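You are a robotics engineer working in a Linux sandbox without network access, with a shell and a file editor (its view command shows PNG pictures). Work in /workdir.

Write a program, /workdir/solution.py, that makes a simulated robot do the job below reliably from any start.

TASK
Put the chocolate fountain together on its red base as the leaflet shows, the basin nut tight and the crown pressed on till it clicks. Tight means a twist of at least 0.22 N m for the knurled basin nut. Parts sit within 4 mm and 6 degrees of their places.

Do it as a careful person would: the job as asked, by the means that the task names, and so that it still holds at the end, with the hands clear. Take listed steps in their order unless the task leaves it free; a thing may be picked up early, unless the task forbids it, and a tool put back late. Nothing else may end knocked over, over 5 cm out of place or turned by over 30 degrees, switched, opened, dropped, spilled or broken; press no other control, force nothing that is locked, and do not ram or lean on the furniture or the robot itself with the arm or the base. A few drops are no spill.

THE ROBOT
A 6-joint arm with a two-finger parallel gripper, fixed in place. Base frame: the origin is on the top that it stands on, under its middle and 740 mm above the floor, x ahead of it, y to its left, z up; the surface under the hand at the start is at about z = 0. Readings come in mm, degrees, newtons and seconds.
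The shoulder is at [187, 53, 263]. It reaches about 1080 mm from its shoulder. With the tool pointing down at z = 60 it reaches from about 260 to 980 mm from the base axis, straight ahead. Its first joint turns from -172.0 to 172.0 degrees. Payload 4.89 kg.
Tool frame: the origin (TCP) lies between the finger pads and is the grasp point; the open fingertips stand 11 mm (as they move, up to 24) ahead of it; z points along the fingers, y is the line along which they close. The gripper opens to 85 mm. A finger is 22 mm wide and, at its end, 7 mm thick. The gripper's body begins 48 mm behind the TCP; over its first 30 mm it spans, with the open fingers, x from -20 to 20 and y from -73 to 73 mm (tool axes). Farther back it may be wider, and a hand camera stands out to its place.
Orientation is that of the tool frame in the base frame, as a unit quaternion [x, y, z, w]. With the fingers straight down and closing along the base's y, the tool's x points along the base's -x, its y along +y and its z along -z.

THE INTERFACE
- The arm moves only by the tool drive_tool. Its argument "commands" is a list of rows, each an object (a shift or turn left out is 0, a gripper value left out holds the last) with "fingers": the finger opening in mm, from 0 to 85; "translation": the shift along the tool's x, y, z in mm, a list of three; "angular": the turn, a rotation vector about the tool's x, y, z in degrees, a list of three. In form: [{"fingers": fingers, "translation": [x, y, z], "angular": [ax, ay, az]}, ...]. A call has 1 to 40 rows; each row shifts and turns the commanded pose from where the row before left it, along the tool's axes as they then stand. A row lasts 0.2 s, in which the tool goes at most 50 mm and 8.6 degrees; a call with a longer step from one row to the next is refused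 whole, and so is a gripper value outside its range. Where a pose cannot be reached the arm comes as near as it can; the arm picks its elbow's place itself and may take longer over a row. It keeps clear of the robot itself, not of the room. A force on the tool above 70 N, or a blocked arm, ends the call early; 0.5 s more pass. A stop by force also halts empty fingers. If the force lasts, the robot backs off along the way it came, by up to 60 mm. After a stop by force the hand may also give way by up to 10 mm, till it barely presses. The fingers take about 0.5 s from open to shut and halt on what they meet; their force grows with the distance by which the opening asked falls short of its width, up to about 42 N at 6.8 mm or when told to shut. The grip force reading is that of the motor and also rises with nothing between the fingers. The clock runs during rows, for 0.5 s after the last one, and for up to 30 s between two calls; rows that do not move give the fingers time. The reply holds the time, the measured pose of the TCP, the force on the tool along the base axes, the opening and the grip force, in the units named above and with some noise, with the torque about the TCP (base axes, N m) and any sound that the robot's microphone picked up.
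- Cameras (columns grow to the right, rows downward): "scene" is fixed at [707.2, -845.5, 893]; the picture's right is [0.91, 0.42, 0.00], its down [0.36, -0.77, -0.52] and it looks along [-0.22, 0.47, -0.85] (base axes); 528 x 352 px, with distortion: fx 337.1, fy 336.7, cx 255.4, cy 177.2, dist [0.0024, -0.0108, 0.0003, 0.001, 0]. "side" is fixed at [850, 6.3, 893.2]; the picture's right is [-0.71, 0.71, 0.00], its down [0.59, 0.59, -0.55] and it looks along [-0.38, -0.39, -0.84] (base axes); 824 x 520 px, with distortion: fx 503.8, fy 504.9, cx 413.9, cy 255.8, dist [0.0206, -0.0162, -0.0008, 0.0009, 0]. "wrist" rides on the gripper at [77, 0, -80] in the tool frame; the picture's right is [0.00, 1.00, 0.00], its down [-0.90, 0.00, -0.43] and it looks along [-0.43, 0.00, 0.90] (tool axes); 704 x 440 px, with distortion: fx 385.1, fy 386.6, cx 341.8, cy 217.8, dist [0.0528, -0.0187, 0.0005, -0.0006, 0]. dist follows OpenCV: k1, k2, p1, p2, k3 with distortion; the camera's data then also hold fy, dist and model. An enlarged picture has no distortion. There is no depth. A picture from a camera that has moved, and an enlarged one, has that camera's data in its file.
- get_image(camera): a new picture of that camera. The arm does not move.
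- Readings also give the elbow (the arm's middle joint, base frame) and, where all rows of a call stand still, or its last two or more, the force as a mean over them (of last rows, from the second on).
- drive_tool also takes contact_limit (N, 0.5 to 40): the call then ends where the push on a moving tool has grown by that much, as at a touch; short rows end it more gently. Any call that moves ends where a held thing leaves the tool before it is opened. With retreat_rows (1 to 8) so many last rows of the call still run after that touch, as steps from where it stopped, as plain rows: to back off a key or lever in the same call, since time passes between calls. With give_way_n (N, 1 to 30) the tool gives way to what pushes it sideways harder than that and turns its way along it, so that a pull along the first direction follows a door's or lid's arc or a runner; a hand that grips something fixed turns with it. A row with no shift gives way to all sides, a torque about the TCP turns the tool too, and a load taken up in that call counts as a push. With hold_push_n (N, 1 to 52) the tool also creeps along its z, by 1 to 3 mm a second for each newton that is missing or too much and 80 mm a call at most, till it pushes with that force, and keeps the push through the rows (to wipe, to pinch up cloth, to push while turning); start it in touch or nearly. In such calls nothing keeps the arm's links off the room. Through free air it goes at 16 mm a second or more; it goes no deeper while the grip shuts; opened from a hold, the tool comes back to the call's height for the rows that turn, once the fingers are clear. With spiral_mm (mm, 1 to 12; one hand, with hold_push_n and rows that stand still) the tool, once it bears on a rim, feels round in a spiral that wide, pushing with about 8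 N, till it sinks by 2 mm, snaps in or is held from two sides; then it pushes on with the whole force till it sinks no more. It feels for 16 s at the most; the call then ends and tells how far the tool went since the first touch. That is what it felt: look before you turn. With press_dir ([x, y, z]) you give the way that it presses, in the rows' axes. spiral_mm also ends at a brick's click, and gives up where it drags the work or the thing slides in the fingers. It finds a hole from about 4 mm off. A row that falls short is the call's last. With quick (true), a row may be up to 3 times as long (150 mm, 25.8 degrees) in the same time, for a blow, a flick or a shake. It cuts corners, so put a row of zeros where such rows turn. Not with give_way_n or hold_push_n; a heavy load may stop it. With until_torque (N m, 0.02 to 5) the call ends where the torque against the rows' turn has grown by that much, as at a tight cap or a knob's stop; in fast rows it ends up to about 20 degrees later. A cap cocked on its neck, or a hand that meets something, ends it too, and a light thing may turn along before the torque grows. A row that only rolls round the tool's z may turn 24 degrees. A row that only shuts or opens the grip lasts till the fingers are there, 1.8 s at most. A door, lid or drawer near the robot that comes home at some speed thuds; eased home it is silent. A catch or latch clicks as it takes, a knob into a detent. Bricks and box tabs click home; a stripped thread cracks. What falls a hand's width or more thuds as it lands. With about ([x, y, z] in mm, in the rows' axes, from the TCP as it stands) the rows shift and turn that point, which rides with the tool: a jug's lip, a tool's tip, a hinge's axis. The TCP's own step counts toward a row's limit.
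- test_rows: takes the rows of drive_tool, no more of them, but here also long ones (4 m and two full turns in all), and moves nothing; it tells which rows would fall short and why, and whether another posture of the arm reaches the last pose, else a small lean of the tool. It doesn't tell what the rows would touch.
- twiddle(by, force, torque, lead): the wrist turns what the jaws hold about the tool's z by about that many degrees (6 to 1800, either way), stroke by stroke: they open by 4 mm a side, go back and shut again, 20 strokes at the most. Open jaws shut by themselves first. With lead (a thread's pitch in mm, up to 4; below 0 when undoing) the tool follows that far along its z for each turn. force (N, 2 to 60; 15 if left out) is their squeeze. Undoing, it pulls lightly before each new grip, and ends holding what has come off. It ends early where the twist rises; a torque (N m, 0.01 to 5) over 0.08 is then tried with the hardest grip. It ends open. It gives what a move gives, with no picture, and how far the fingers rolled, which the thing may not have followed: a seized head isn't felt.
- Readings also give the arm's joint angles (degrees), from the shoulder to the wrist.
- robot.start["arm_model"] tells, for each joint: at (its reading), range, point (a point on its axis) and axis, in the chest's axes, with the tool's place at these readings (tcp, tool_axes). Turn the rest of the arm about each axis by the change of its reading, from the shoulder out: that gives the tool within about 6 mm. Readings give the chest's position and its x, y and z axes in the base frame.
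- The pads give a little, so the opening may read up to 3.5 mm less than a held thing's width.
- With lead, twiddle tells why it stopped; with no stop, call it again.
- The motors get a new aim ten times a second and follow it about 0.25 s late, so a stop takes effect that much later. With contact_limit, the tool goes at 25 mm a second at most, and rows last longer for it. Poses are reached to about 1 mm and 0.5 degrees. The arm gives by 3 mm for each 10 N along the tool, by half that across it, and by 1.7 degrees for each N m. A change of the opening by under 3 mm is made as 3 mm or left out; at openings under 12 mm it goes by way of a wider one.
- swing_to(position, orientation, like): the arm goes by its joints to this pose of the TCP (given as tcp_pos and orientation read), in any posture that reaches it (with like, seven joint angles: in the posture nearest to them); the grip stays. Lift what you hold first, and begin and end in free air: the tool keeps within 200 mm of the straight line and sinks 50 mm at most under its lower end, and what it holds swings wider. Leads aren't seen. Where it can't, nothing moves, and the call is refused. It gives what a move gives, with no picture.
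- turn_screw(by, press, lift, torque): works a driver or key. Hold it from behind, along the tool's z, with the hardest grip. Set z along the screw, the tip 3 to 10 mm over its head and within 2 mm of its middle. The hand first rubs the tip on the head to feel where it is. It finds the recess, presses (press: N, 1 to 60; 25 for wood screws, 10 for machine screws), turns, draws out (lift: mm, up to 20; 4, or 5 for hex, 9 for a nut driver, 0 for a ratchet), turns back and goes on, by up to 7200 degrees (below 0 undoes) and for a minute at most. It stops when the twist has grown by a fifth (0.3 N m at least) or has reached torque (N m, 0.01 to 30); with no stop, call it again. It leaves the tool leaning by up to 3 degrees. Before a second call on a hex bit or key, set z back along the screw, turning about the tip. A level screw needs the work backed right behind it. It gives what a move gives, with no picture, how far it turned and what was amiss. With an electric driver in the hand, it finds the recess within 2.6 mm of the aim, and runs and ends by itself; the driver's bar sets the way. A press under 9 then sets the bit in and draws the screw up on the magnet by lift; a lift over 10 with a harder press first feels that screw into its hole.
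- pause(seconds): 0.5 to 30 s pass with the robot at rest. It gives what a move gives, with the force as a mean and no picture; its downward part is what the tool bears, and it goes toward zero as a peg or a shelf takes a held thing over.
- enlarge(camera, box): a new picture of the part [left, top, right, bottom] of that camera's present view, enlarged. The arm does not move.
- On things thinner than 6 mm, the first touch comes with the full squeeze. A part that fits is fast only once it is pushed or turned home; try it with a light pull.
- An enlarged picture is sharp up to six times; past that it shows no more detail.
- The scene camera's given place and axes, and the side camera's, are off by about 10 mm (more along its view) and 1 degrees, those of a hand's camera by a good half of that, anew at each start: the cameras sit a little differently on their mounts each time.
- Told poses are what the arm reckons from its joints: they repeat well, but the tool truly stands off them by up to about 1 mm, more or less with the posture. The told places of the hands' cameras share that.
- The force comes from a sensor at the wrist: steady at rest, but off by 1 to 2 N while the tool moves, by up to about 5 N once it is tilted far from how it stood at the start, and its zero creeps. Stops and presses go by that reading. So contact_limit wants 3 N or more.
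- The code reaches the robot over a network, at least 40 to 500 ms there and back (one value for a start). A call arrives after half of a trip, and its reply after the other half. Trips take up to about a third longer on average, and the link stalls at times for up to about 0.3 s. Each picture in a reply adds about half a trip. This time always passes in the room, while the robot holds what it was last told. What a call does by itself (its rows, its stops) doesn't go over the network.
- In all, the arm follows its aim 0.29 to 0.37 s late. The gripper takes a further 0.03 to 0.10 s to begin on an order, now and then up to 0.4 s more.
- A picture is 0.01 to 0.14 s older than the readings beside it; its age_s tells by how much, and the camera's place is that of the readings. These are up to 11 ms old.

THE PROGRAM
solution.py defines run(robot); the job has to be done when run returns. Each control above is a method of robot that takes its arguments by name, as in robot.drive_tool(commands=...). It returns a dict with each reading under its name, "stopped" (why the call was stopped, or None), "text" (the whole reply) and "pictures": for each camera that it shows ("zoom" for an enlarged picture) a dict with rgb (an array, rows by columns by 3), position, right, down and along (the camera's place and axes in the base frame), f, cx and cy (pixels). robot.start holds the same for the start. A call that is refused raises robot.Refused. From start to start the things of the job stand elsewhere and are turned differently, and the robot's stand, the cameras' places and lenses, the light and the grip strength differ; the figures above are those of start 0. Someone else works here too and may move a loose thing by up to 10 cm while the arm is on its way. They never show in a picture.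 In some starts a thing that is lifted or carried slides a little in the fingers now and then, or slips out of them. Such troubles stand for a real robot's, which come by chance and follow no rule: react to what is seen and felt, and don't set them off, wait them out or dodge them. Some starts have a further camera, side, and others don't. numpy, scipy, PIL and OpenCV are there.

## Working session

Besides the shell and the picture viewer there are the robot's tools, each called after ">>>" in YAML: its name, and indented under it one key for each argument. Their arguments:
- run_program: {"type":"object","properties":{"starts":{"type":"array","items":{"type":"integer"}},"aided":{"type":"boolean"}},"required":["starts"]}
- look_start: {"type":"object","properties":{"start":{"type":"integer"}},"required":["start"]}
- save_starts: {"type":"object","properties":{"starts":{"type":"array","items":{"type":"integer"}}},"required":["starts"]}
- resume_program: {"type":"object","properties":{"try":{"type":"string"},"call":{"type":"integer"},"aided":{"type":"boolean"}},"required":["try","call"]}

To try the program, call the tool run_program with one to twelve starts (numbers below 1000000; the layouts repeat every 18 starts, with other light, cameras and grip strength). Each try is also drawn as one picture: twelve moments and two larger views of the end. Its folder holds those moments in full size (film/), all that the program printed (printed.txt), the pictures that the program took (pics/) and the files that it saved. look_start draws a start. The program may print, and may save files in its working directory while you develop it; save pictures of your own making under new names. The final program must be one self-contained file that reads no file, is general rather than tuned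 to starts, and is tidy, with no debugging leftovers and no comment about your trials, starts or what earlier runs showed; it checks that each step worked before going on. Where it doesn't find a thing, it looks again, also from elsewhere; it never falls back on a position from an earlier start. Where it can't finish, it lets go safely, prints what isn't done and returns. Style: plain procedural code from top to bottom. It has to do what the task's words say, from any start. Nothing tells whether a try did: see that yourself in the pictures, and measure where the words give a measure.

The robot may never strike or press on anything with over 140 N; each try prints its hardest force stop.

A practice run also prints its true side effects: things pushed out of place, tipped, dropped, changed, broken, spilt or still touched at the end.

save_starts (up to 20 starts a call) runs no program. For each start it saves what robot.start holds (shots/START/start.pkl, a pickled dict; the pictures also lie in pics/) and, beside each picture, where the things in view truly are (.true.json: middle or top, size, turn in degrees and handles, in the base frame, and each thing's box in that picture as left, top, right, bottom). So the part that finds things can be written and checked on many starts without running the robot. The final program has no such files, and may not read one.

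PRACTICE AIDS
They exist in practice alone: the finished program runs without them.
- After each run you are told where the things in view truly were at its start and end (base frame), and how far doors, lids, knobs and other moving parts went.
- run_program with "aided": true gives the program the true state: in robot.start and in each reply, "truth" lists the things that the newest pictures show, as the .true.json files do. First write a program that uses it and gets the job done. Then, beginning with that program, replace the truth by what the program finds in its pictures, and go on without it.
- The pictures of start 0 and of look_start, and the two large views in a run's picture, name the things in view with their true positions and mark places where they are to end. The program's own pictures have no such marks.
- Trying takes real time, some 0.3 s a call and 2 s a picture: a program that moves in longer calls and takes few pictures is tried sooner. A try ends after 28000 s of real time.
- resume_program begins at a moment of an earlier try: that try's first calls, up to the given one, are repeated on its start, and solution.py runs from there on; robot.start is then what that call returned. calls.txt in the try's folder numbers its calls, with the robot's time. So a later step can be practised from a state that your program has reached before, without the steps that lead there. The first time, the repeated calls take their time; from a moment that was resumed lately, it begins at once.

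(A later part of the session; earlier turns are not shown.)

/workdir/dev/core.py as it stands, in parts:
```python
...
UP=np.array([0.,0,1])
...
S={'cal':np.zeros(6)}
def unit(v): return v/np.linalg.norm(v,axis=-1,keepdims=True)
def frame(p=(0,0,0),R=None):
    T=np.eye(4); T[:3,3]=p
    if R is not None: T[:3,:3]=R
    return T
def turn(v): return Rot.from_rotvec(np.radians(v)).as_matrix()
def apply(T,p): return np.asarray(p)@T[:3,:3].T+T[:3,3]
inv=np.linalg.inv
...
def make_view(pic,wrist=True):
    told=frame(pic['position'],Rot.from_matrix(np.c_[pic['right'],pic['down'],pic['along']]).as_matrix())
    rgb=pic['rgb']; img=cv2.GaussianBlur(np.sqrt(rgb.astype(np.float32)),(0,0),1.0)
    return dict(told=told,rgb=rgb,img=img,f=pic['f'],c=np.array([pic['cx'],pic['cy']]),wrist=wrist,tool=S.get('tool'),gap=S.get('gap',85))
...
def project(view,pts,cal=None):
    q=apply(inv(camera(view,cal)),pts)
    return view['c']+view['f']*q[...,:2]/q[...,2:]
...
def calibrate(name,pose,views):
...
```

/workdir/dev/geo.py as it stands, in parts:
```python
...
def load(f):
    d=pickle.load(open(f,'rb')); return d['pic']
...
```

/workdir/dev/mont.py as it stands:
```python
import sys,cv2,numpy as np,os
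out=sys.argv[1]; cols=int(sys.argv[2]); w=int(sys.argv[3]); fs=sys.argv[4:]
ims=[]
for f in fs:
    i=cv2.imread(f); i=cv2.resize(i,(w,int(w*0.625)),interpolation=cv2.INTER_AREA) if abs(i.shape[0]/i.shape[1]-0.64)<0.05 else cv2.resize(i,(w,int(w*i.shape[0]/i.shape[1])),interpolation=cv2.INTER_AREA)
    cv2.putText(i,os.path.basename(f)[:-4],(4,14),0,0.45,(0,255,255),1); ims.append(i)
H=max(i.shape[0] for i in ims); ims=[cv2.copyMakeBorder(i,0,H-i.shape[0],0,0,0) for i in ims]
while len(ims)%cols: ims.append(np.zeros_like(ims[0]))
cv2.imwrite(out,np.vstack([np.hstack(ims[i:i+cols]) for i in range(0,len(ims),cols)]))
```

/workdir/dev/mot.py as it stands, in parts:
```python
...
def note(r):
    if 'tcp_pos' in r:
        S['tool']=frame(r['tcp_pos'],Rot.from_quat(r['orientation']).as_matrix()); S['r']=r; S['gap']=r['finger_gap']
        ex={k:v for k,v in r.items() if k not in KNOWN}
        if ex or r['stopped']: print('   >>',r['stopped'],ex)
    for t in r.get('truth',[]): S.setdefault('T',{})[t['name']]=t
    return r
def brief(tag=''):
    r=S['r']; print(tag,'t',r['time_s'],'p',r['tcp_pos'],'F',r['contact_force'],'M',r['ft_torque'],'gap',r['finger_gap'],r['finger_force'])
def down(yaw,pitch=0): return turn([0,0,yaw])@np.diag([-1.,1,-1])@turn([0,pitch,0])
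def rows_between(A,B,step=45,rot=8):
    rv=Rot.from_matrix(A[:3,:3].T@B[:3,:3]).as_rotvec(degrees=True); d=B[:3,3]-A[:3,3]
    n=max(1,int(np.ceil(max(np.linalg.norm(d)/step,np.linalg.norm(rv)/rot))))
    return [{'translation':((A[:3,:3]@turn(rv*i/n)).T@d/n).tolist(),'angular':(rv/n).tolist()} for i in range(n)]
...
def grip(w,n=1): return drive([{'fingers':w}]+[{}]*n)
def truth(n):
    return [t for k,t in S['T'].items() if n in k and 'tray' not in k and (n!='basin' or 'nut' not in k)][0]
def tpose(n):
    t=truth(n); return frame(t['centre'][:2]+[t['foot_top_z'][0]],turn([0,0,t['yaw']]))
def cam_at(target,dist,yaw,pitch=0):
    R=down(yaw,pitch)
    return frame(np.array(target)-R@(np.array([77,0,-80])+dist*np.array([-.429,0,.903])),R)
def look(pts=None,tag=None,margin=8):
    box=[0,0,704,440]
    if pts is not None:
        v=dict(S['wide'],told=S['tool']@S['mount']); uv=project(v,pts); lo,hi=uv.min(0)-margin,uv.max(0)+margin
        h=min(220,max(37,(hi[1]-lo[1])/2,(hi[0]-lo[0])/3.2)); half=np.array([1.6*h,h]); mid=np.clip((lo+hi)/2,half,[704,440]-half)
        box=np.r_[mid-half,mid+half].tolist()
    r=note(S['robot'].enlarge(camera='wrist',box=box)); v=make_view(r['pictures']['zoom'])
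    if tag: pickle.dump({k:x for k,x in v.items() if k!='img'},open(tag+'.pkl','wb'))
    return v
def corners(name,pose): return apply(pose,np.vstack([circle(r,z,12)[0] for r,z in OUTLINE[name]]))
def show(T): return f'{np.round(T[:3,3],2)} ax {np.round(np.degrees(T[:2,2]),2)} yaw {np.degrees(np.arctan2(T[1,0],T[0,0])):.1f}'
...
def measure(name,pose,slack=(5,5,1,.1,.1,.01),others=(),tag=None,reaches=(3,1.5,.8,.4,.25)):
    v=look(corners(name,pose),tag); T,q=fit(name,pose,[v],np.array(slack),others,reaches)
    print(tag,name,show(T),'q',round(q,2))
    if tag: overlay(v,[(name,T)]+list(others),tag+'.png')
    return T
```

>>> run_program:
  starts: [0]
  aided: true

```text
start 0: the program ran to its end; ended at 140 s after 89 calls; force stops 0; side effects: none; picture: runs/006_start0/film.png
truly, at the start (base frame, mm): fountain base middle [423.0, -399.0, 48.0], turned 68.0 degrees; fountain basin middle [518.0, -663.0, 22.0], turned 86.0 degrees; fountain auger middle [381.0, -648.0, 59.0], turned 86.0 degrees; fountain tower middle [381.0, -734.0, 72.0], turned 86.0 degrees; large fountain tier middle [398.0, -67.0, 19.0], turned 91.0 degrees; medium fountain tier middle [530.0, -184.0, 19.0], turned 91.0 degrees; small fountain tier middle [516.0, -27.0, 19.0], turned -79.0 degrees; knurled basin nut middle [394.0, -569.0, 13.0], turned 86.0 degrees; fountain crown middle [413.0, -205.0, 15.0], turned -68.0 degrees; chocolate fountain leaflet middle [156.0, -430.0, 133.0], turned 79.0 degrees; tier draining tray middle [459.0, -121.0, 6.0], turned 91.0 degrees; basin draining tray middle [478.0, -660.0, 7.0], turned 86.0 degrees
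truly, at the end (base frame, mm): fountain base middle [423.0, -399.0, 48.0], turned 68.0 degrees; fountain basin middle [518.0, -663.0, 22.0], turned 86.0 degrees; fountain auger middle [381.0, -648.0, 59.0], turned 86.0 degrees; fountain tower middle [381.0, -734.0, 72.0], turned 86.0 degrees; large fountain tier middle [398.0, -67.0, 19.0], turned 91.0 degrees; medium fountain tier middle [530.0, -184.0, 19.0], turned 91.0 degrees; small fountain tier middle [516.0, -27.0, 19.0], turned -79.0 degrees; knurled basin nut middle [394.0, -569.0, 13.0], turned 86.0 degrees; fountain crown middle [413.0, -205.0, 15.0], turned -68.0 degrees; tier draining tray middle [459.0, -121.0, 6.0], turned 91.0 degrees; basin draining tray middle [478.0, -660.0, 7.0], turned 86.0 degrees; chocolate fountain leaflet middle [156.0, -430.0, 133.0], turned 79.0 degrees
0.3x rms [0.48, 0.16, 0.07]
  x [-0.4 -0.3  0.8 -0.3 -0.3 -0.3  0.9 -0.4 -0.3 -0.3] y [ 0.   0.   0.3  0.   0.   0.  -0.4  0.   0.   0. ] z [ 0.   0.   0.   0.   0.   0.  -0.2 -0.1  0.   0. ]
0.7y rms [0.31, 0.6, 0.07]
  x [ 0.6  0.   0.3  0.  -0.4  0.3  0.1 -0.4  0.   0.3] y [ 0.5 -0.7  0.9 -0.7  0.1 -0.2  0.5 -0.8  0.8 -0.2] z [ 0.   0.1  0.   0.  -0.1  0.1 -0.1  0.   0.  -0.1]
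-2z rms [0.18, 0.14, 0.28]
  x [ 0.   0.   0.1 -0.3  0.4 -0.2 -0.1  0.1 -0.1  0. ] y [ 0.3 -0.3  0.   0.1  0.  -0.1  0.   0.1  0.   0. ] z [ 0.8 -0.1  0.1 -0.1 -0.2  0.1 -0.1  0.1 -0.2 -0.1]
+-4z slow rms [0.09, 0.17, 0.47]
  x [ 0.1 -0.1  0.1 -0.1 -0.1 -0.1  0.  -0.1  0.1  0. ] y [ 0.   0.   0.  -0.1  0.1  0.1  0.   0.   0.3 -0.4] z [ 0.4 -0.7  0.5 -0.5  0.3 -0.2  0.3  0.3 -0.7  0.5]
hop rms [0.23, 0.35, 0.37]
  x [ 0.  -0.1  0.3 -0.1 -0.5  0.1  0.3 -0.3 -0.1  0.1] y [ 0.1  0.1 -0.2 -0.3  0.2 -0.3  0.4  0.3 -0.8  0.2] z [-0.3  0.2  0.4 -0.3 -0.3 -0.1  0.3 -0.3  0.8 -0.2]
+-20z limit rms [0.32, 0.35, 0.33]
  x [ 0.4 -0.5 -0.1  0.   0.1  0.   0.1 -0.3  0.6 -0.4] y [-0.2  0.4 -0.1  0.3 -0.1  0.1  0.2  0.  -0.8  0.5] z [-0.5  0.7 -0.5  0.2  0.  -0.1  0.1  0.  -0.2  0.1]
+-30 still rms [0.22, 0.28, 0.14]
  x [ 0.1  0.2  0.  -0.2  0.5 -0.3 -0.2  0.1  0.   0.1] y [ 0.   0.4 -0.3  0.2 -0.3  0.2 -0.3  0.4 -0.1 -0.3] z [ 0.  -0.1  0.2 -0.2  0.1 -0.1  0.   0.   0.2 -0.2]
rand3 rms [0.4, 0.27, 0.19]
  x [ 0.4 -0.3 -0.5  0.4 -0.1  0.1  0.5 -0.8  0.3 -0. ] y [ 0.1  0.4 -0.1 -0.2 -0.4  0.1 -0.  -0.1  0.1  0.6] z [ 0.   0.   0.1 -0.3  0.2 -0.1 -0.2  0.3 -0.3  0.1]
```

```bash
cd /workdir/runs/006_start0; python3 ../../dev/mont.py ../../pics/a.png 2 640 pics/*zoom.png
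```

```text
(no output)
```

View /workdir/pics/a.png

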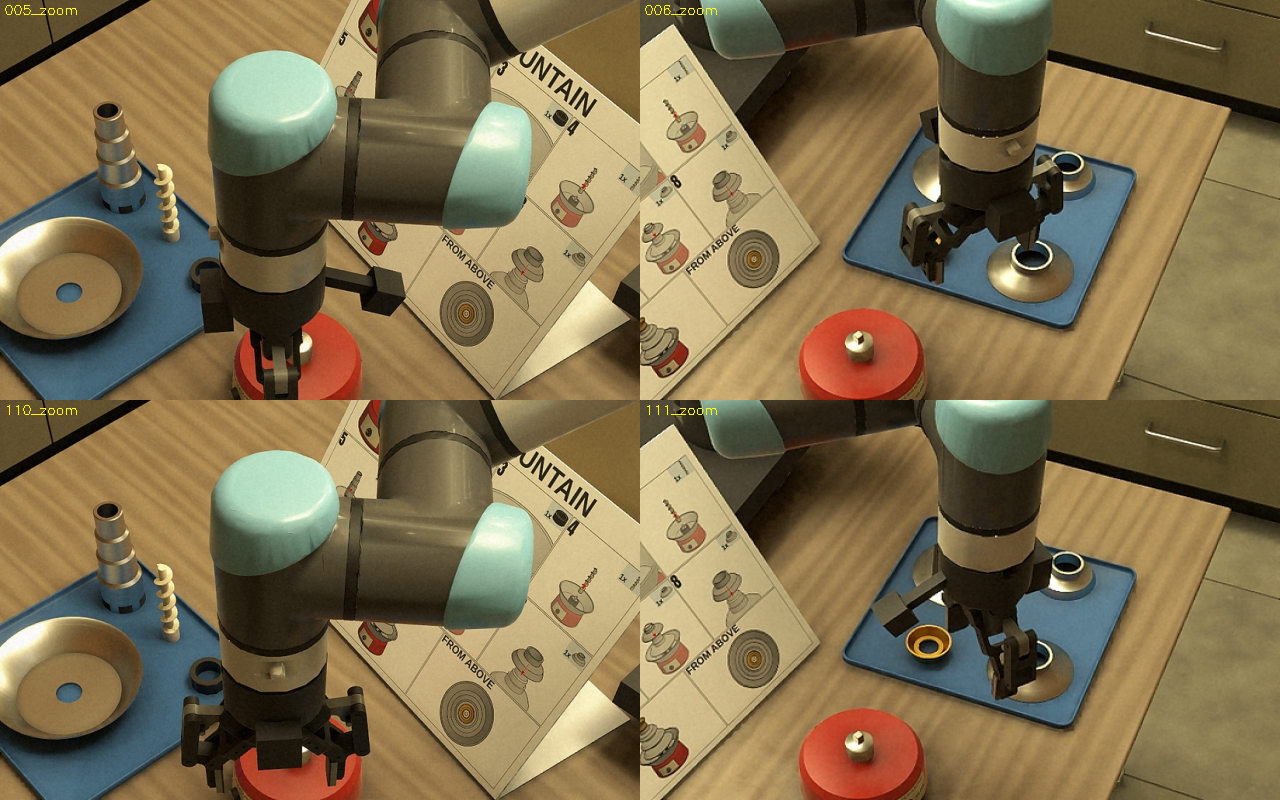

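```bash
cd /workdir/dev; cat > kin.py <<'E'
def load_arm(start):
    m=start['arm_model']; use=[i for i,a in enumerate(m['axis']) if np.any(a)]
    chest=frame(start['chest position'],np.array(start['chest axes']).T)
    tool=chest@frame(m['tcp'],Rot.from_matrix(np.array(m['tool_axes']).T).as_matrix())
    S['arm']=dict(use=use,at=np.array(m['at'])[use],range=np.array(m['range'])[use],point=apply(chest,np.array(m['point'])[use]),axis=unit(np.array(m['axis'])[use]@chest[:3,:3].T),tool=tool)
def forward(q):
    a=S['arm']; T=np.eye(4); pts=[]; axs=[]
    for p,w,d in zip(a['point'],a['axis'],np.radians(q-a['at'])):
        pts.append(apply(T,p)); axs.append(T[:3,:3]@w); R=cv2.Rodrigues(w*d)[0]; T=T@frame(p-R@p,R)
    return T@a['tool'],np.array(pts),np.array(axs)
def wrap(a): return (a+180)%360-180
def joints_for(T):
    a=S['arm']; d=T[:2,3]-a['point'][0,:2]; az=np.degrees(np.arctan2(d[1],d[0]))-12
    q=np.array([az,25,95,120,90,wrap(az-np.degrees(np.arctan2(-T[0,1],T[1,1])))])
    for _ in range(25):
        F,pts,axs=forward(q); e=np.r_[T[:3,3]-F[:3,3],300*cv2.Rodrigues(T[:3,:3]@F[:3,:3].T)[0].ravel()]
        if np.linalg.norm(e)<.5:
            q[5]=wrap(q[5]); ok=np.all((q>a['range'][:,0]+6)&(q<a['range'][:,1]-6)) and q[2]>18 and 25<q[4]<155
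            return q if ok else None
        J=np.vstack([np.cross(axs,F[:3,3]-pts).T,300*axs.T]); dq=np.degrees(np.linalg.solve(J.T@J+25*np.eye(6),J.T@e))
        q=q+dq*min(1,25/abs(dq).max())
    return None
def joints(): return np.array(S['r']['joint angles'])[S['arm']['use']]
def drive(rows,**kw):
    for i in range(0,len(rows),40):
        r=note(S['robot'].drive_tool(commands=rows[i:i+40],**kw))
        for row in rows[i:i+40]: S['aim']=S['aim']@frame(row.get('translation',(0,0,0)),turn(row.get('angular',(0,0,0))))
        if r['stopped'] or 'hold_push_n' in kw or 'give_way_n' in kw or np.linalg.norm(S['aim'][:3,3]-S['tool'][:3,3])>3: S['aim']=S['tool']
        if r['stopped']: break
    return r
def go(T,step=45,rot=8,still=0,**kw): return drive(rows_between(S['aim'],T,step,rot)+[{}]*still,**kw)
def shift(d,**kw): return go(frame(d)@S['aim'],**kw)
def swing(T,step=45):
    q0,q1=joints(),joints_for(T); A=S['aim']; way=[A]; n=1+int(abs(q1-q0).max()/30)
    for k in range(1,n): way.append(frame(A[:3,3]+(T[:3,3]-A[:3,3])*k/n,forward(q0+(q1-q0)*k/n)[0][:3,:3]))
    way.append(T)
    return drive([r for a,b in zip(way,way[1:]) for r in rows_between(a,b,step)])
def travel(T,z=260,step=45):
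    if z>S['aim'][2,3]: shift([0,0,z-S['aim'][2,3]],step=step)
    swing(frame([0,0,max(0,z-T[2,3])])@T,step); go(T,step)
_begin=begin
def begin(robot):
    _begin(robot); S['aim']=S['tool']
    if 'arm_model' in robot.start: load_arm(robot.start)
    else: load_arm(pickle.load(open('/workdir/shots/0/start.pkl','rb')))
def upright(T,p,yaw=0):
    ax=np.cross(T[:3,2],UP); return frame(p,turn([0,0,yaw])@turn(np.degrees(ax))@T[:3,:3])
HAND=(4,4,4,4,4,.01)
def in_hand(name,H,tag,slack=HAND):
    T=measure(name,S['tool']@H,slack,tag=tag); H2=inv(S['tool'])@T; print('    moved in hand',show(inv(H)@H2)); return H2
def lower(dz,limit=5,step=2):
    z=S['tool'][2,3]; r=shift([0,0,-dz],step=step,contact_limit=limit); brief(f'lowered {z-S["tool"][2,3]:.1f} of {dz}'); return r
E
cat > e3.py <<'E'
def run(robot):
    begin(robot); np.set_printoptions(suppress=True)
    base=tpose('base'); vs=[]
    for yaw,d in [(-150,230),(-60,300),(30,230),(-60,190)]:
        go(cam_at(apply(base,[0,0,60]),d,yaw)); vs.append(look(corners('base',base)))
    base,q=calibrate('base',base,vs); print(np.round(S['cal'],2),show(base),q)
    print(joints(),joints_for(S['tool']))
    basin=tpose('basin')
    al=np.radians(37); u=np.array([np.cos(1.2),np.sin(1.2),0]); z=-(np.sin(al)*u+np.cos(al)*UP); y=(np.cos(al)*u-np.sin(al)*UP); R=np.c_[np.cross(y,z),y,z]
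    G=frame(basin[:3,3]+83.5*u+35*UP-3*z,R); print(joints_for(G))
    grip(26)
    travel(G@frame([0,0,-60]),220); basin=measure('basin',basin,tag='basin1')
    G=frame(basin[:3,3]+83.5*u+35*UP-3*z,R)
    go(G,step=10,contact_limit=8); brief('at'); H=inv(S['tool'])@basin; grip(0,3); brief('shut')
    H=in_hand('basin',H,'basin2')
    shift([0,0,30],step=10,still=3); brief('lifted'); H=in_hand('basin',H,'basin3')
    shift([0,0,110])
    go(upright(S['tool']@H,np.r_[base[:2,3],115])@inv(H),step=25,still=2); brief('over')
    H=in_hand('basin',H,'basin4')
    measure('base',base,others=[('basin',S['tool']@H)],tag='base4')
    go(upright(S['tool']@H,np.r_[base[:2,3],88])@inv(H),step=5,still=2); brief('close'); print(show(S['tool']@H))
    H=in_hand('basin',H,'basin5')
    lower(30); print(show(S['tool']@H))
    H=in_hand('basin',H,'basin6')
E
cat core.py mot.py kin.py e3.py > ../solution.py
```

```text
(no output)
```

>>> run_program:
  starts: [0]
  aided: true

```text
start 0: the program ran to its end; ended at 48 s after 29 calls; force stops 0; side effects: cf basin is still touched; picture: runs/007_start0/film.png
truly, at the start (base frame, mm): fountain base middle [423.0, -399.0, 48.0], turned 68.0 degrees; fountain basin middle [518.0, -663.0, 22.0], turned 86.0 degrees; fountain auger middle [381.0, -648.0, 59.0], turned 86.0 degrees; fountain tower middle [381.0, -734.0, 72.0], turned 86.0 degrees; large fountain tier middle [398.0, -67.0, 19.0], turned 91.0 degrees; medium fountain tier middle [530.0, -184.0, 19.0], turned 91.0 degrees; small fountain tier middle [516.0, -27.0, 19.0], turned -79.0 degrees; knurled basin nut middle [394.0, -569.0, 13.0], turned 86.0 degrees; fountain crown middle [413.0, -205.0, 15.0], turned -68.0 degrees; chocolate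 fountain leaflet middle [156.0, -430.0, 133.0], turned 79.0 degrees; tier draining tray middle [459.0, -121.0, 6.0], turned 91.0 degrees; basin draining tray middle [478.0, -660.0, 7.0], turned 86.0 degrees
truly, at the end (base frame, mm): fountain base middle [423.0, -399.0, 48.0], turned 68.0 degrees; fountain basin middle [423.0, -399.0, 97.0], turned 84.0 degrees; fountain auger middle [381.0, -648.0, 59.0], turned 86.0 degrees; fountain tower middle [381.0, -734.0, 72.0], turned 86.0 degrees; large fountain tier middle [398.0, -67.0, 19.0], turned 91.0 degrees; medium fountain tier middle [530.0, -184.0, 19.0], turned 91.0 degrees; small fountain tier middle [516.0, -27.0, 19.0], turned -79.0 degrees; knurled basin nut middle [394.0, -569.0, 13.0], turned 86.0 degrees; fountain crown middle [413.0, -205.0, 15.0], turned -68.0 degrees; tier draining tray middle [459.0, -121.0, 6.0], turned 91.0 degrees; chocolate fountain leaflet middle [156.0, -430.0, 133.0], turned 79.0 degrees; basin draining tray middle [478.0, -660.0, 7.0], turned 86.0 degrees
[-4.61 -0.07  3.96  0.02  0.55 -0.41] [ 423.05 -400.2     0.  ] ax [0. 0.] yaw 68.0 0.9416299559471366
[-62.2  18.5 115.2 133.7  89.9  -2.2] [-62.23004086  18.52094332 115.22255038 133.67774853  89.89756965
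  -2.2357269 ]
[-50.56469882  55.32109779  85.71110224 161.28884899 121.63932524
 -35.12349079]
basin1 basin [ 517.76 -664.28    4.06] ax [-0.01  0.02] yaw 86.0 q 0.74
at t 30.4 p [547.6, -585.5, 42.1] F [1.7, -0.2, 0.6] M [0.05, 0.16, -0.19] gap 25.6 0.0
shut t 32.4 p [547.8, -585.7, 42.3] F [1.8, -1.7, 1.8] M [0.05, 0.21, -0.07] gap 4.7 39.2
basin2 basin [ 516.82 -664.29    4.38] ax [-0.46  0.73] yaw 86.2 q 0.82
    moved in hand [ 0.25  1.28 -0.09] ax [0.59 0.7 ] yaw -0.0
lifted t 35.0 p [548.3, -585.2, 71.9] F [1.7, -0.1, -1.4] M [0.15, 0.1, -0.2] gap 4.7 38.9
basin3 basin [ 516.98 -663.28   33.63] ax [-0.77 -0.22] yaw 86.0 q 0.86
    moved in hand [ 0.27  0.13 -0.05] ax [-0.74  0.29] yaw -0.0
over t 40.9 p [454.0, -322.3, 153.7] F [2.5, -1.0, -1.1] M [0.29, 0.17, -0.29] gap 4.7 39.3
basin4 basin [ 421.91 -399.92  116.06] ax [0.14 0.03] yaw 85.9 q 0.71
    moved in hand [0.46 0.17 0.06] ax [ 0.13 -0.18] yaw 0.0
base4 base [ 423.06 -400.75    0.47] ax [-0.   -0.01] yaw 68.0 q 0.48
close t 44.4 p [454.4, -322.9, 127.0] F [1.5, -0.3, -0.7] M [0.23, 0.05, -0.16] gap 4.7 39.4
[ 422.43 -400.48   89.17] ax [ 0.01 -0.06] yaw 85.9
basin5 basin [ 422.14 -400.97   88.73] ax [-0.41 -0.01] yaw 85.9 q 0.84
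    moved in hand [-0.52  0.26 -0.44] ax [0.02 0.43] yaw 0.0
   >> stopped in row 8: the force on the tool changed by as much as was asked; the commanded pose now lies on the row's line, as far along as the tool got {'stopped in row 8': "the force on the tool changed by as much as was asked; the commanded pose now lies on the row's line, as far along as the tool got"}
lowered 10.0 of 30 t 47.3 p [454.8, -322.8, 117.0] F [1.7, -0.6, -1.0] M [0.24, 0.07, -0.2] gap 4.7 39.7
[ 422.41 -400.92   78.92] ax [-0.28  0.07] yaw 85.9
basin6 basin [ 422.46 -400.86   78.94] ax [-0.2   0.29] yaw 85.9 q 0.78
    moved in hand [ 0.06 -0.04  0.02] ax [ 0.22 -0.07] yaw 0.0
```

```bash
cd /workdir/runs/007_start0; python3 ../../dev/mont.py ../../pics/a.png 2 640 basin1.png basin3.png base4.png basin6.png
```

```text
(no output)
```

View /workdir/pics/a.png

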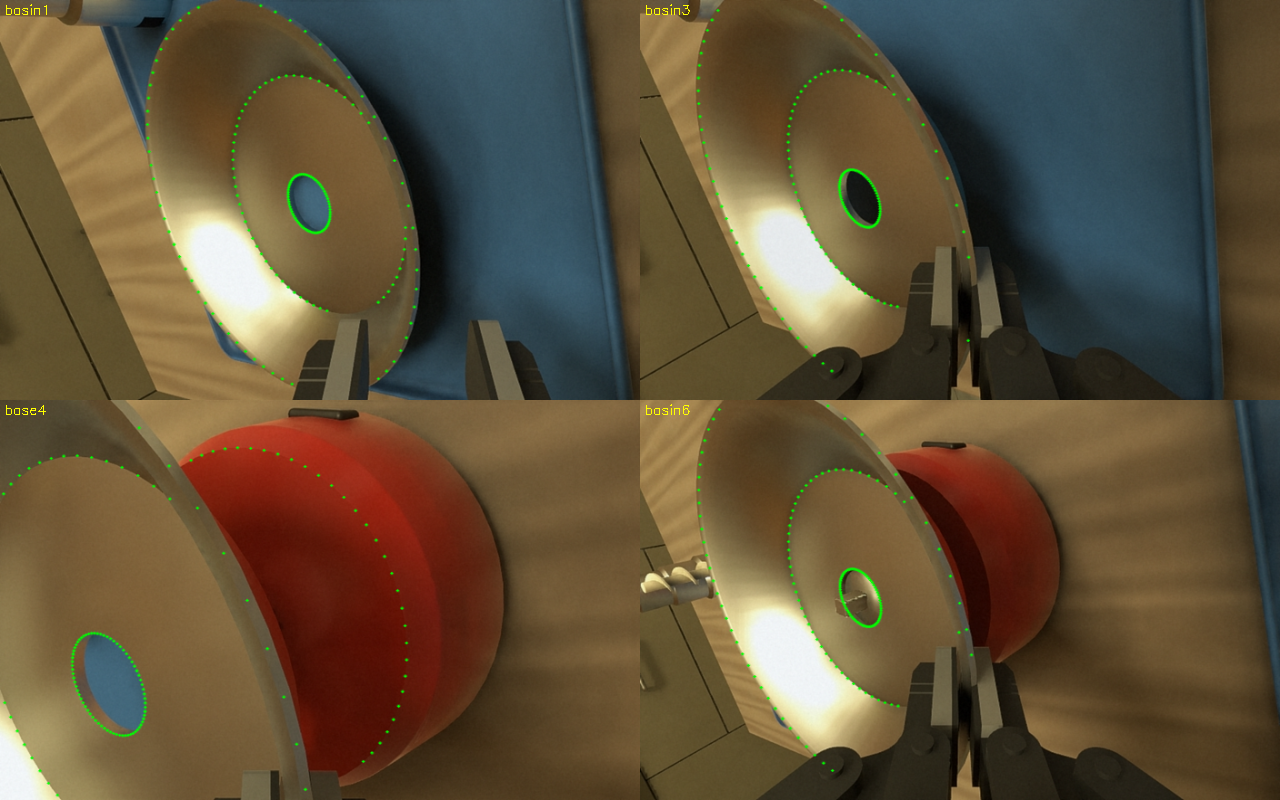

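```bash
cd /workdir/dev; python3 - <<'E'
s=open('mot.py').read()
s=s.replace("v=make_view(r['pictures']['zoom'])\n","v=make_view(r['pictures']['zoom']); v['tool']=S['tool']=v['told']@inv(S['mount'])\n")
s=s.replace("if ex or r['stopped']: print('   >>',r['stopped'],ex)","ex={k:v for k,v in ex.items() if not k.startswith('stopped in')}\n        if ex or r['stopped']: print('   >>',(r['stopped'] or '')[:60],ex)")
open('mot.py','w').write(s)
E
cat > e4.py <<'E'
def seat(name,H,xy,z,limit=6,tries=5):
    for k in range(tries):
        left=(S['tool']@H)[2,3]-z
        r=lower(left+3,limit); cur=S['tool']@H; print('     ',show(cur))
        if cur[2,3]<z+1: return True
    return False
def start_and_basin(robot):
    begin(robot); np.set_printoptions(suppress=True)
    base=tpose('base'); vs=[]
    for yaw,d in [(-150,230),(-60,300),(30,230),(-60,190)]:
        go(cam_at(apply(base,[0,0,60]),d,yaw)); vs.append(look(corners('base',base)))
    base,q=calibrate('base',base,vs); print(np.round(S['cal'],2),show(base),q)
    basin=tpose('basin')
    al=np.radians(37); u=np.array([np.cos(1.2),np.sin(1.2),0]); z=-(np.sin(al)*u+np.cos(al)*UP); y=(np.cos(al)*u-np.sin(al)*UP); R=np.c_[np.cross(y,z),y,z]
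    G=frame(basin[:3,3]+83.5*u+35*UP-3*z,R)
    grip(26)
    travel(G@frame([0,0,-60]),220); basin=measure('basin',basin,tag='basin1')
    G=frame(basin[:3,3]+83.5*u+35*UP-3*z,R)
    go(G,step=10,contact_limit=8); H=inv(S['tool'])@basin; grip(0,3)
    shift([0,0,140])
    go(upright(S['tool']@H,np.r_[base[:2,3],105])@inv(H),step=25,still=2)
    H=in_hand('basin',H,'basin4')
    go(upright(S['tool']@H,np.r_[base[:2,3],88])@inv(H),step=5,still=2); brief('close'); print(show(S['tool']@H))
    seat('basin',H,base[:2,3],60)
    H=in_hand('basin',H,'basin6')
    grip(26,2); brief('open'); go(S['aim']@frame([0,0,-60]))
    travel(cam_at(apply(base,[0,0,70]),220,-60),200); basin=measure('basin',frame(np.r_[base[:2,3],60]),(3,3,3,2,2,.01),others=[('base',base)],tag='basin7')
    return base,basin
def run(robot):
    base,basin=start_and_basin(robot)
    nut=tpose('nut'); R=down(-90); grip(62)
    travel(frame(nut[:3,3]+[0,0,100],R),220); nut=measure('nut',nut,tag='nut1')
    G=frame(nut[:3,3]+[0,0,26],R); go(G,step=10,contact_limit=8); H=inv(S['tool'])@nut; grip(0,2); brief('shut'); H=in_hand('nut',H,'nut2')
    shift([0,0,150]); go(frame(np.r_[base[:2,3],120]+[0,-25,0])@inv(frame(H[:3,3]*[-1,1,-1]))@frame(R=down(-60)),step=25,still=2); H=in_hand('nut',H,'nut3')
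    measure('basin',basin,others=[('base',base),('nut',S['tool']@H)],tag='basin8')
    go(upright(S['tool']@H,np.r_[base[:2,3],88])@inv(H),step=5,still=2); brief('close'); print(show(S['tool']@H))
    H=in_hand('nut',H,'nut4')
    lower(25,5); print(show(S['tool']@H)); H=in_hand('nut',H,'nut5')
    for k in range(4):
        r=note(robot.twiddle(by=720,force=20,torque=.3,lead=2)); S['aim']=S['tool']; brief('twiddle'); print(r['text'][-300:] if k==0 else '')
        print([ (t['centre'],t['yaw'],t['tilt']) for t in (truth('nut'),)])
        measure('nut',S['tool']@H,(2,2,4,2,2,.01),tag=f'nut6{k}')
        print([ (t['centre'],t['yaw'],t['tilt']) for t in (truth('nut'),truth('basin'),truth('base'))])
        if r['stopped']: break
E
cat core.py mot.py kin.py e4.py > ../solution.py
```

```text
(no output)
```

>>> run_program:
  starts: [0]
  aided: true

```text
start 0: the program ran to its end; ended at 266 s after 57 calls; force stops 0; side effects: none; picture: runs/008_start0/film.png
truly, at the start (base frame, mm): fountain base middle [423.0, -399.0, 48.0], turned 68.0 degrees; fountain basin middle [518.0, -663.0, 22.0], turned 86.0 degrees; fountain auger middle [381.0, -648.0, 59.0], turned 86.0 degrees; fountain tower middle [381.0, -734.0, 72.0], turned 86.0 degrees; large fountain tier middle [398.0, -67.0, 19.0], turned 91.0 degrees; medium fountain tier middle [530.0, -184.0, 19.0], turned 91.0 degrees; small fountain tier middle [516.0, -27.0, 19.0], turned -79.0 degrees; knurled basin nut middle [394.0, -569.0, 13.0], turned 86.0 degrees; fountain crown middle [413.0, -205.0, 15.0], turned -68.0 degrees; chocolate fountain leaflet middle [156.0, -430.0, 133.0], turned 79.0 degrees; tier draining tray middle [459.0, -121.0, 6.0], turned 91.0 degrees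; basin draining tray middle [478.0, -660.0, 7.0], turned 86.0 degrees
truly, at the end (base frame, mm): fountain base middle [422.0, -397.0, 48.0], turned 68.0 degrees; fountain basin middle [421.0, -397.0, 78.0], turned 82.0 degrees; fountain auger middle [381.0, -648.0, 59.0], turned 86.0 degrees; fountain tower middle [381.0, -734.0, 72.0], turned 86.0 degrees; large fountain tier middle [398.0, -67.0, 19.0], turned 91.0 degrees; medium fountain tier middle [530.0, -184.0, 19.0], turned 91.0 degrees; small fountain tier middle [516.0, -27.0, 19.0], turned -79.0 degrees; knurled basin nut middle [422.0, -397.0, 72.0], turned -43.0 degrees; fountain crown middle [413.0, -205.0, 15.0], turned -68.0 degrees; chocolate fountain leaflet middle [156.0, -430.0, 133.0], turned 79.0 degrees; basin draining tray middle [478.0, -660.0, 7.0], turned 86.0 degrees; tier draining tray middle [459.0, -121.0, 6.0], turned 91.0 degrees
.07] ax [-0.06  0.06] yaw -0.0
basin8 basin [ 422.31 -400.23   59.3 ] ax [ 0.15 -0.05] yaw 0.0 q 0.73
close t 80.1 p [423.0, -400.6, 111.9] F [0.2, -0.3, -0.1] M [0.03, 0.01, 0.01] gap 42.1 41.5
[ 422.5  -400.73   87.15] ax [-0.25  0.31] yaw 116.1
nut4 nut [ 423.42 -400.47   87.1 ] ax [-0.29  0.29] yaw 116.1 q 0.96
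    moved in hand [-0.04 -0.   -0.02] ax [ 0.03 -0.02] yaw -0.0
   >> stopped in row 6: the force on the tool changed by as much a {}
lowered 7.0 of 25 t 82.5 p [423.3, -400.4, 104.9] F [-0.6, 0.2, -0.2] M [0.03, 0.02, 0.01] gap 42.1 41.8
[ 422.82 -400.56   80.14] ax [-0.24  0.35] yaw 116.1
nut5 nut [ 423.71 -400.65   80.1 ] ax [-0.22  0.26] yaw 116.1 q 0.91
    moved in hand [-0.03 -0.   -0.03] ax [ 0.   -0.01] yaw -0.0
   >>  {'fingers rolled': 720.0, 'strokes': 6}
twiddle t 136.8 p [422.6, -400.1, 102.7] F [0.2, -0.1, 0.1] M [0.0, 0.01, 0.01] gap 61.6 0.0
05, -0.01, 0.09]
ft_torque: [0.0, 0.01, 0.01]
finger_gap: 61.6
finger_force: 0.0
joint angles: [-62.8, 24.4, 0.0, 116.8, 141.3, 88.7, -2.9]
elbow: [147.3, -153.0, 650.1]
chest position: [0.1, 0.0, 263.0]
chest axes: [[1.0, 0.0, 0.0], [0.0, 1.0, 0.0], [0.0, 0.0, 1.0]]
fingers rolled: 720.0
strokes: 6
[([423.0, -399.0, 81.0], 115.0, 0)]
nut60 nut [ 421.9  -398.89   79.85] ax [-1.27  0.07] yaw 116.0 q 0.17
[([423.0, -399.0, 81.0], 115.0, 0), ([422.0, -399.0, 78.0], 82.0, 0), ([423.0, -399.0, 48.0], 68.0, 0)]
   >>  {'fingers rolled': 720.0, 'strokes': 6}
twiddle t 192.6 p [422.0, -399.1, 98.8] F [-0.1, -0.3, 0.1] M [0.02, -0.04, -0.01] gap 61.9 0.0

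[([423.0, -399.0, 77.0], 109.0, 0)]
nut61 nut [ 422.71 -399.62   68.82] ax [-0.02  0.03] yaw 116.0 q 0.95
[([423.0, -399.0, 77.0], 109.0, 0), ([422.0, -399.0, 78.0], 82.0, 0), ([423.0, -399.0, 48.0], 68.0, 0)]
   >>  {'fingers rolled': 720.0, 'strokes': 6}
twiddle t 248.4 p [420.9, -396.7, 94.6] F [0.1, -0.5, -0.2] M [0.06, -0.01, -0.01] gap 60.8 0.1

[([422.0, -398.0, 73.0], 105.0, 0)]
nut62 nut [ 422.02 -398.73   64.96] ax [0.   0.07] yaw 115.9 q 0.9
[([422.0, -398.0, 73.0], 105.0, 0), ([422.0, -398.0, 78.0], 82.0, 0), ([422.0, -398.0, 48.0], 69.0, 0)]
   >> the twist at the wrist rose to the torque asked for {'fingers rolled': 102.0, 'strokes': 3}
twiddle t 265.8 p [421.3, -397.5, 93.9] F [0.3, 0.0, -0.5] M [-0.02, 0.02, 0.02] gap 60.8 0.1

[([422.0, -397.0, 72.0], -43.0, 0)]
nut63 nut [ 422.22 -396.2    70.91] ax [-0.38 -0.01] yaw 27.9 q 0.15
[([422.0, -397.0, 72.0], -43.0, 0), ([421.0, -397.0, 78.0], 82.0, 0), ([422.0, -397.0, 48.0], 68.0, 0)]
```

```bash
cd /workdir/runs/008_start0; head -22 printed.txt | cut -c1-170; cat calls.txt | tail -12; python3 ../../dev/mont.py ../../pics/a.png 3 500 basin7.png nut2.png basin8.png nut5.png nut61.png nut63.png
```

```text
[-4.61 -0.09  3.99  0.02  0.55 -0.37] [ 423.05 -400.18    0.  ] ax [0. 0.] yaw 68.0 0.9234135667396062
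basin1 basin [ 517.66 -664.34    3.96] ax [-0.01  0.01] yaw 86.0 q 0.74
basin4 basin [ 421.71 -400.42  105.16] ax [-0.78 -0.17] yaw 86.1 q 0.8
    moved in hand [ 0.82  1.   -0.34] ax [0.06 0.92] yaw -0.0
close t 40.4 p [453.9, -322.1, 127.3] F [1.6, -0.6, -0.4] M [0.27, 0.06, -0.19] gap 3.6 37.6
[ 421.97 -400.44   88.99] ax [-0.2  -0.11] yaw 86.1
   >> stopped in row 16: the force on the tool changed by as much  {}
lowered 27.7 of 31.9880877596311 t 44.8 p [454.5, -321.7, 99.6] F [1.6, -0.1, -0.3] M [0.15, 0.11, -0.17] gap 3.6 38.1
      [ 422.21 -400.04   61.59] ax [ 0.28 -0.09] yaw 86.0
   >> stopped in row 3: the force on the tool changed by as much a {}
lowered 1.0 of 4.587674734571799 t 46.3 p [454.8, -321.6, 98.6] F [1.6, -0.8, 1.9] M [0.19, 0.09, -0.15] gap 3.6 38.3
      [ 422.24 -400.06   61.07] ax [0.69 0.09] yaw 86.0
   >> stopped in row 3: the force on the tool changed by as much a {}
lowered 0.1 of 4.066417021826965 t 47.9 p [454.5, -321.8, 98.5] F [1.7, -0.4, 1.4] M [0.14, 0.11, -0.15] gap 3.6 38.1
      [ 422.29 -400.43   61.02] ax [0.39 0.26] yaw 86.1
   >> stopped in row 3: the force on the tool changed by as much a {}
lowered -0.1 of 4.022350237887977 t 49.4 p [454.5, -321.9, 98.6] F [1.7, -1.0, 1.5] M [0.19, 0.11, -0.16] gap 3.6 38.5
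      [ 422.33 -400.37   60.75] ax [0.34 0.01] yaw 86.1
basin6 basin [ 422.38 -400.5    60.93] ax [0.13 0.44] yaw 86.1 q 0.52
    moved in hand [-0.22  0.14  0.58] ax [0.39 0.27] yaw 0.1
open t 51.6 p [454.4, -321.9, 98.6] F [1.1, -0.6, 0.4] M [0.09, 0.07, -0.16] gap 25.9 0.1
basin7 basin [ 422.43 -400.36   59.57] ax [ 0.16 -0.05] yaw 0.0 q 0.77
46 80.1 s drive_tool
47 80.4 s enlarge
48 82.5 s drive_tool
49 82.8 s enlarge
50 136.8 s twiddle
51 137.2 s enlarge
52 192.6 s twiddle
53 192.9 s enlarge
54 248.4 s twiddle
55 248.7 s enlarge
56 265.8 s twiddle
57 266.1 s enlarge
```

View /workdir/pics/a.png

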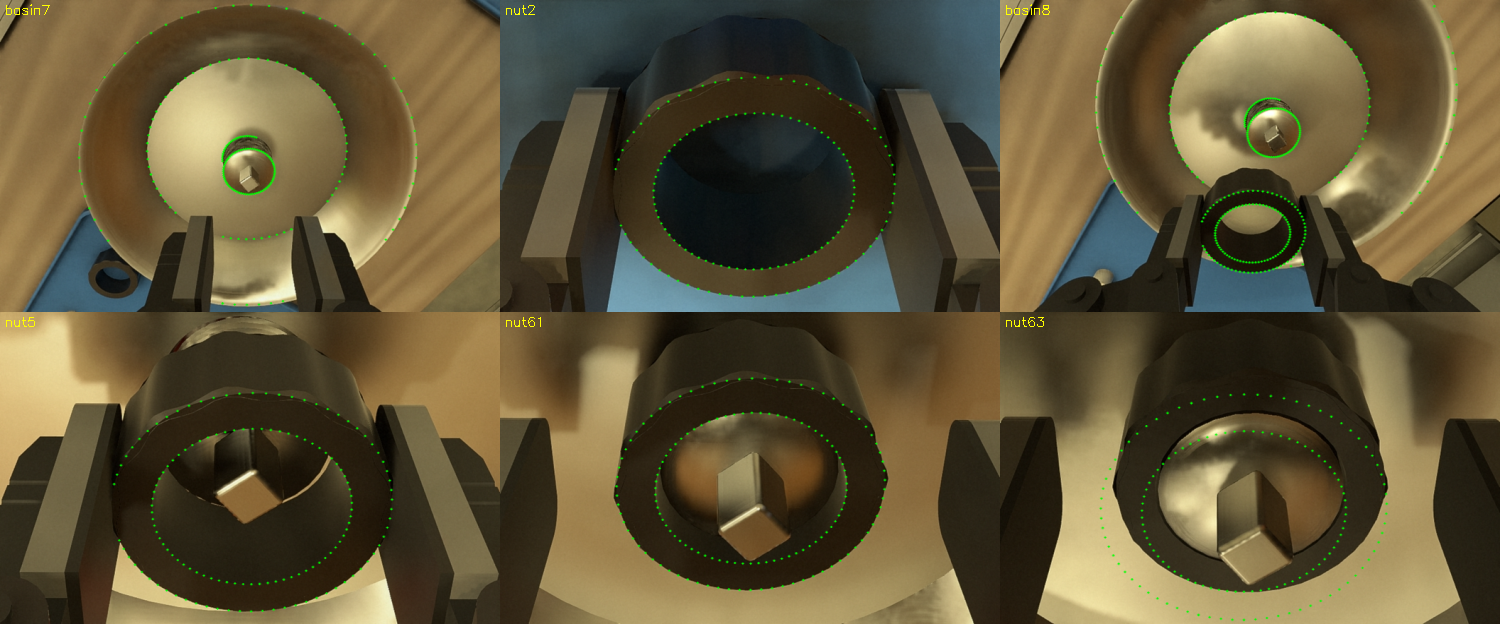

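```bash
cd /workdir/dev; python3 - <<'E'
import pickle
d=pickle.load(open('/workdir/shots/0/start.pkl','rb'))
s=open('kin.py').read()
s=s.replace("pickle.load(open('/workdir/shots/0/start.pkl','rb'))",repr({k:d[k] for k in('arm_model','chest position','chest axes')}))
open('kin.py','w').write(s)
E
cat > e5.py <<'E'
def tr(*names):
    for n in names: t=truth(n); print('   truth',n,t['centre'],t['yaw'],t['tilt'],t['foot_top_z'])
def run(robot):
    begin(robot); np.set_printoptions(suppress=True); S['cal']=np.array([-4.61,-0.08,3.98,0.02,0.55,-0.39])
    shift([0,0,60]); base=tpose('base')
    go(cam_at(apply(base,[0,0,70]),200,-60)); nut=measure('nut',frame(np.r_[base[:2,3],64]),(3,3,3,.1,.1,.01),tag='nut7'); basin=measure('basin',frame(np.r_[base[:2,3],60]),(3,3,3,2,2,.01),others=[('nut',nut)],tag='basin7')
    base[:2,3]=nut[:2,3]
    aug=tpose('auger'); R=down(10); grip(45)
    travel(frame(aug[:3,3]+[0,0,170],R),220); aug=measure('auger',aug,(3,3,.5,.1,.1,5),tag='aug1')
    G=frame(aug[:3,3]+[0,0,103],R); go(G,step=10,contact_limit=8); H=inv(S['tool'])@aug; grip(12,2); brief('shut'); H=in_hand('auger',H,'aug2',(2,2,2,2,2,5))
    shift([0,0,160]); H=in_hand('auger',H,'aug3',(2,2,2,2,2,5))
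    sc=robot.start.get('pictures',{})
    home=frame([500,-480,330],down(-40)); swing(home)
    d=unit(np.array([707,-845,893])-[520,-520,400]); 
    # tip the auger so that its socket faces the scene camera
    az=np.degrees(np.arctan2(d[1],d[0]))
    go(frame([560,-560,420],down(az,-60))); r=go(frame([560,-560,480],down(az,-115))); brief('show'); print(S['r']['joint angles'])
    cur=S['tool']@H; print(cur)
    v=make_view(note(robot.get_image(camera='scene'))['pictures']['scene'],False); u=project(v,cur[:3,3])
    note(robot.enlarge(camera='scene',box=[u[0]-44,u[1]-29,u[0]+44,u[1]+29]))
    go(frame([560,-560,420],down(az,-60))); go(home)
    for dyaw in (45,):
        want=frame(np.r_[base[:2,3],115],turn([0,0,68+dyaw-90]))
        swing(want@inv(H)); H=in_hand('auger',H,'aug4',(2,2,2,2,2,5))
        want[2,3]=99; go(want@inv(H),step=5,still=2); print(show(S['tool']@H))
        lower(20,5); print(show(S['tool']@H)); H=in_hand('auger',H,'aug5',(2,2,2,2,2,5)); tr('auger')
        for k in range(8):
            drive([{'angular':[0,0,3]}]*3,hold_push_n=4); brief('turn'); print(show(S['tool']@H))
        H=in_hand('auger',H,'aug6',(2,2,2,2,2,5)); tr('auger')
E
cat core.py mot.py kin.py e5.py > ../solution.py
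```

```text
(no output)
```

>>> resume_program:
  try: "008_start0"
  call: 56
  aided: true

```text
start 0: the program ran to its end; ended at 323 s after 38 calls; force stops 0; side effects: cf auger is still touched; picture: runs/009_start0/film.png
truly, at the start (base frame, mm): fountain base middle [423.0, -399.0, 48.0], turned 68.0 degrees; fountain basin middle [518.0, -663.0, 22.0], turned 86.0 degrees; fountain auger middle [381.0, -648.0, 59.0], turned 86.0 degrees; fountain tower middle [381.0, -734.0, 72.0], turned 86.0 degrees; large fountain tier middle [398.0, -67.0, 19.0], turned 91.0 degrees; medium fountain tier middle [530.0, -184.0, 19.0], turned 91.0 degrees; small fountain tier middle [516.0, -27.0, 19.0], turned -79.0 degrees; knurled basin nut middle [394.0, -569.0, 13.0], turned 86.0 degrees; fountain crown middle [413.0, -205.0, 15.0], turned -68.0 degrees; chocolate fountain leaflet middle [156.0, -430.0, 133.0], turned 79.0 degrees; tier draining tray middle [459.0, -121.0, 6.0], turned 91.0 degrees; basin draining tray middle [478.0, -660.0, 7.0], turned 86.0 degrees
truly, at the end (base frame, mm): fountain base middle [422.0, -397.0, 48.0], turned 68.0 degrees; fountain basin middle [421.0, -397.0, 78.0], turned 82.0 degrees; fountain auger middle [422.0, -398.0, 149.0], turned -51.0 degrees; fountain tower middle [381.0, -734.0, 72.0], turned 86.0 degrees; large fountain tier middle [398.0, -67.0, 19.0], turned 91.0 degrees; medium fountain tier middle [530.0, -184.0, 19.0], turned 91.0 degrees; small fountain tier middle [516.0, -27.0, 19.0], turned -79.0 degrees; knurled basin nut middle [422.0, -397.0, 72.0], turned -43.0 degrees; fountain crown middle [413.0, -205.0, 15.0], turned -68.0 degrees; chocolate fountain leaflet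 middle [156.0, -430.0, 133.0], turned 79.0 degrees; basin draining tray middle [478.0, -660.0, 7.0], turned 86.0 degrees; tier draining tray middle [459.0, -121.0, 6.0], turned 91.0 degrees
[ 0.42  0.1  -0.25] ax [ 0.15 -0.01] yaw 0.0
aug3 auger [ 380.63 -650.13  163.72] ax [0.03 0.18] yaw 87.7 q 0.75
    moved in hand [ 0.02 -0.01  0.1 ] ax [-0.02  0.03] yaw 0.3
show t 297.7 p [559.2, -560.7, 480.1] F [-3.3, -1.0, -0.7] M [-0.2, 0.12, 0.36] gap 20.5 41.4
[-57.9, 43.6, 0.0, 92.8, 251.5, 92.2, -1.0]
[[   0.80651986    0.38328021   -0.45013553  605.96855635]
 [   0.56077242   -0.25481072    0.78778537 -641.48784254]
 [   0.18724319   -0.88778814   -0.42044288  524.47888617]
 [   0.            0.            0.            1.        ]]
aug4 auger [ 422.03 -399.82  112.02] ax [-0.02  0.13] yaw 22.1 q 0.8
    moved in hand [ 0.12 -0.54 -2.87] ax [-0.03  0.13] yaw -0.8
[ 422.79 -399.03   98.98] ax [-0.16  0.08] yaw 22.5
   >> stopped in row 5: the force on the tool changed by as much a {}
lowered 4.4 of 20 t 309.6 p [421.2, -398.3, 200.8] F [-0.2, 0.0, 0.5] M [0.01, -0.04, 0.02] gap 20.5 42.0
[ 422.69 -399.23   94.58] ax [-0.16  0.08] yaw 22.5
aug5 auger [ 422.47 -400.33   94.37] ax [-0.04  0.15] yaw 22.0 q 0.72
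    moved in hand [-0.03  0.02  0.02] ax [0.02 0.  ] yaw -0.6
   truth auger [422.0, -399.0, 150.0] 20.0 0 [95.0, 205.0]
turn t 311.7 p [421.0, -398.1, 200.8] F [0.0, 0.0, 2.7] M [0.02, 0.05, 0.02] gap 20.5 41.9
[ 422.22 -399.39   94.6 ] ax [-0.09  0.2 ] yaw 13.3
turn t 313.3 p [421.6, -398.2, 200.8] F [0.1, -1.4, 2.5] M [0.01, 0.03, 0.02] gap 20.5 42.2
[ 422.22 -399.88   94.6 ] ax [0.15 0.33] yaw 4.0
turn t 314.8 p [420.9, -397.8, 200.8] F [-0.3, -0.2, 2.7] M [0.06, -0.02, 0.02] gap 20.5 42.0
[ 421.48 -399.73   94.6 ] ax [0.08 0.39] yaw -4.7
turn t 316.4 p [421.3, -397.9, 200.7] F [0.2, 0.2, 5.3] M [0.08, 0.01, 0.01] gap 20.5 42.1
[ 421.79 -400.07   94.51] ax [0.02 0.47] yaw -13.7
turn t 317.9 p [421.2, -397.5, 199.7] F [0.0, 0.9, 0.7] M [0.07, -0.11, 0.01] gap 20.5 41.7
[ 421.93 -399.03   93.5 ] ax [-0.23  0.09] yaw -22.9
turn t 319.5 p [421.6, -397.2, 198.8] F [-0.3, 3.0, 3.4] M [0.36, -0.06, 0.02] gap 20.5 41.7
[ 421.91 -398.17   92.59] ax [-0.12 -0.23] yaw -31.8
turn t 321.2 p [421.5, -397.2, 199.3] F [0.4, 2.5, 5.5] M [0.33, -0.09, 0.04] gap 20.5 41.5
[ 421.86 -398.56   93.09] ax [-0.26 -0.02] yaw -40.7
turn t 322.8 p [421.5, -397.5, 199.7] F [0.8, 1.6, 5.0] M [0.21, -0.09, 0.01] gap 20.5 41.8
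[ 421.37 -398.78   93.49] ax [-0.11 -0.04] yaw -49.5
aug6 auger [ 422.02 -398.04   94.4 ] ax [-0.01  0.21] yaw -47.2 q 0.61
    moved in hand [-0.23  1.13  1.26] ax [-0.15  0.3 ] yaw 2.4
   truth auger [422.0, -398.0, 149.0] -51.0 1 [94.0, 204.0]
```

```bash
cd /workdir/runs/009_start0; head -7 printed.txt | cut -c1-170; ls pics | grep png | tr '\n' ' '; python3 ../../dev/mont.py ../../pics/a.png 3 560 nut7.png aug1.png aug3.png $(ls pics/*zoom.png | sed -n 6p) aug4.png aug6.png
```

```text
   >> the twist at the wrist rose to the torque asked for {'fingers rolled': 102.0, 'strokes': 3}
nut7 nut [ 422.32 -397.96   64.25] ax [-0.01 -0.  ] yaw -0.0 q 0.91
basin7 basin [ 421.56 -397.89   60.39] ax [0.28 0.18] yaw -0.0 q 0.71
aug1 auger [ 380.   -649.26    4.  ] ax [0.02 0.04] yaw 87.3 q 0.78
shut t 287.1 p [379.0, -649.2, 107.5] F [0.0, 0.0, 0.5] M [-0.02, -0.03, 0.01] gap 20.5 41.8
aug2 auger [ 380.24 -649.9     3.84] ax [0.06 0.19] yaw 87.4 q 0.74
    moved in hand [ 0.42  0.1  -0.25] ax [ 0.15 -0.01] yaw 0.0
076_wrist.png 077_scene.png 080_zoom.png 081_zoom.png 086_zoom.png 090_zoom.png 092_zoom.png 096_scene.png 097_zoom.png 101_zoom.png 104_zoom.png 114_zoom.png 
```

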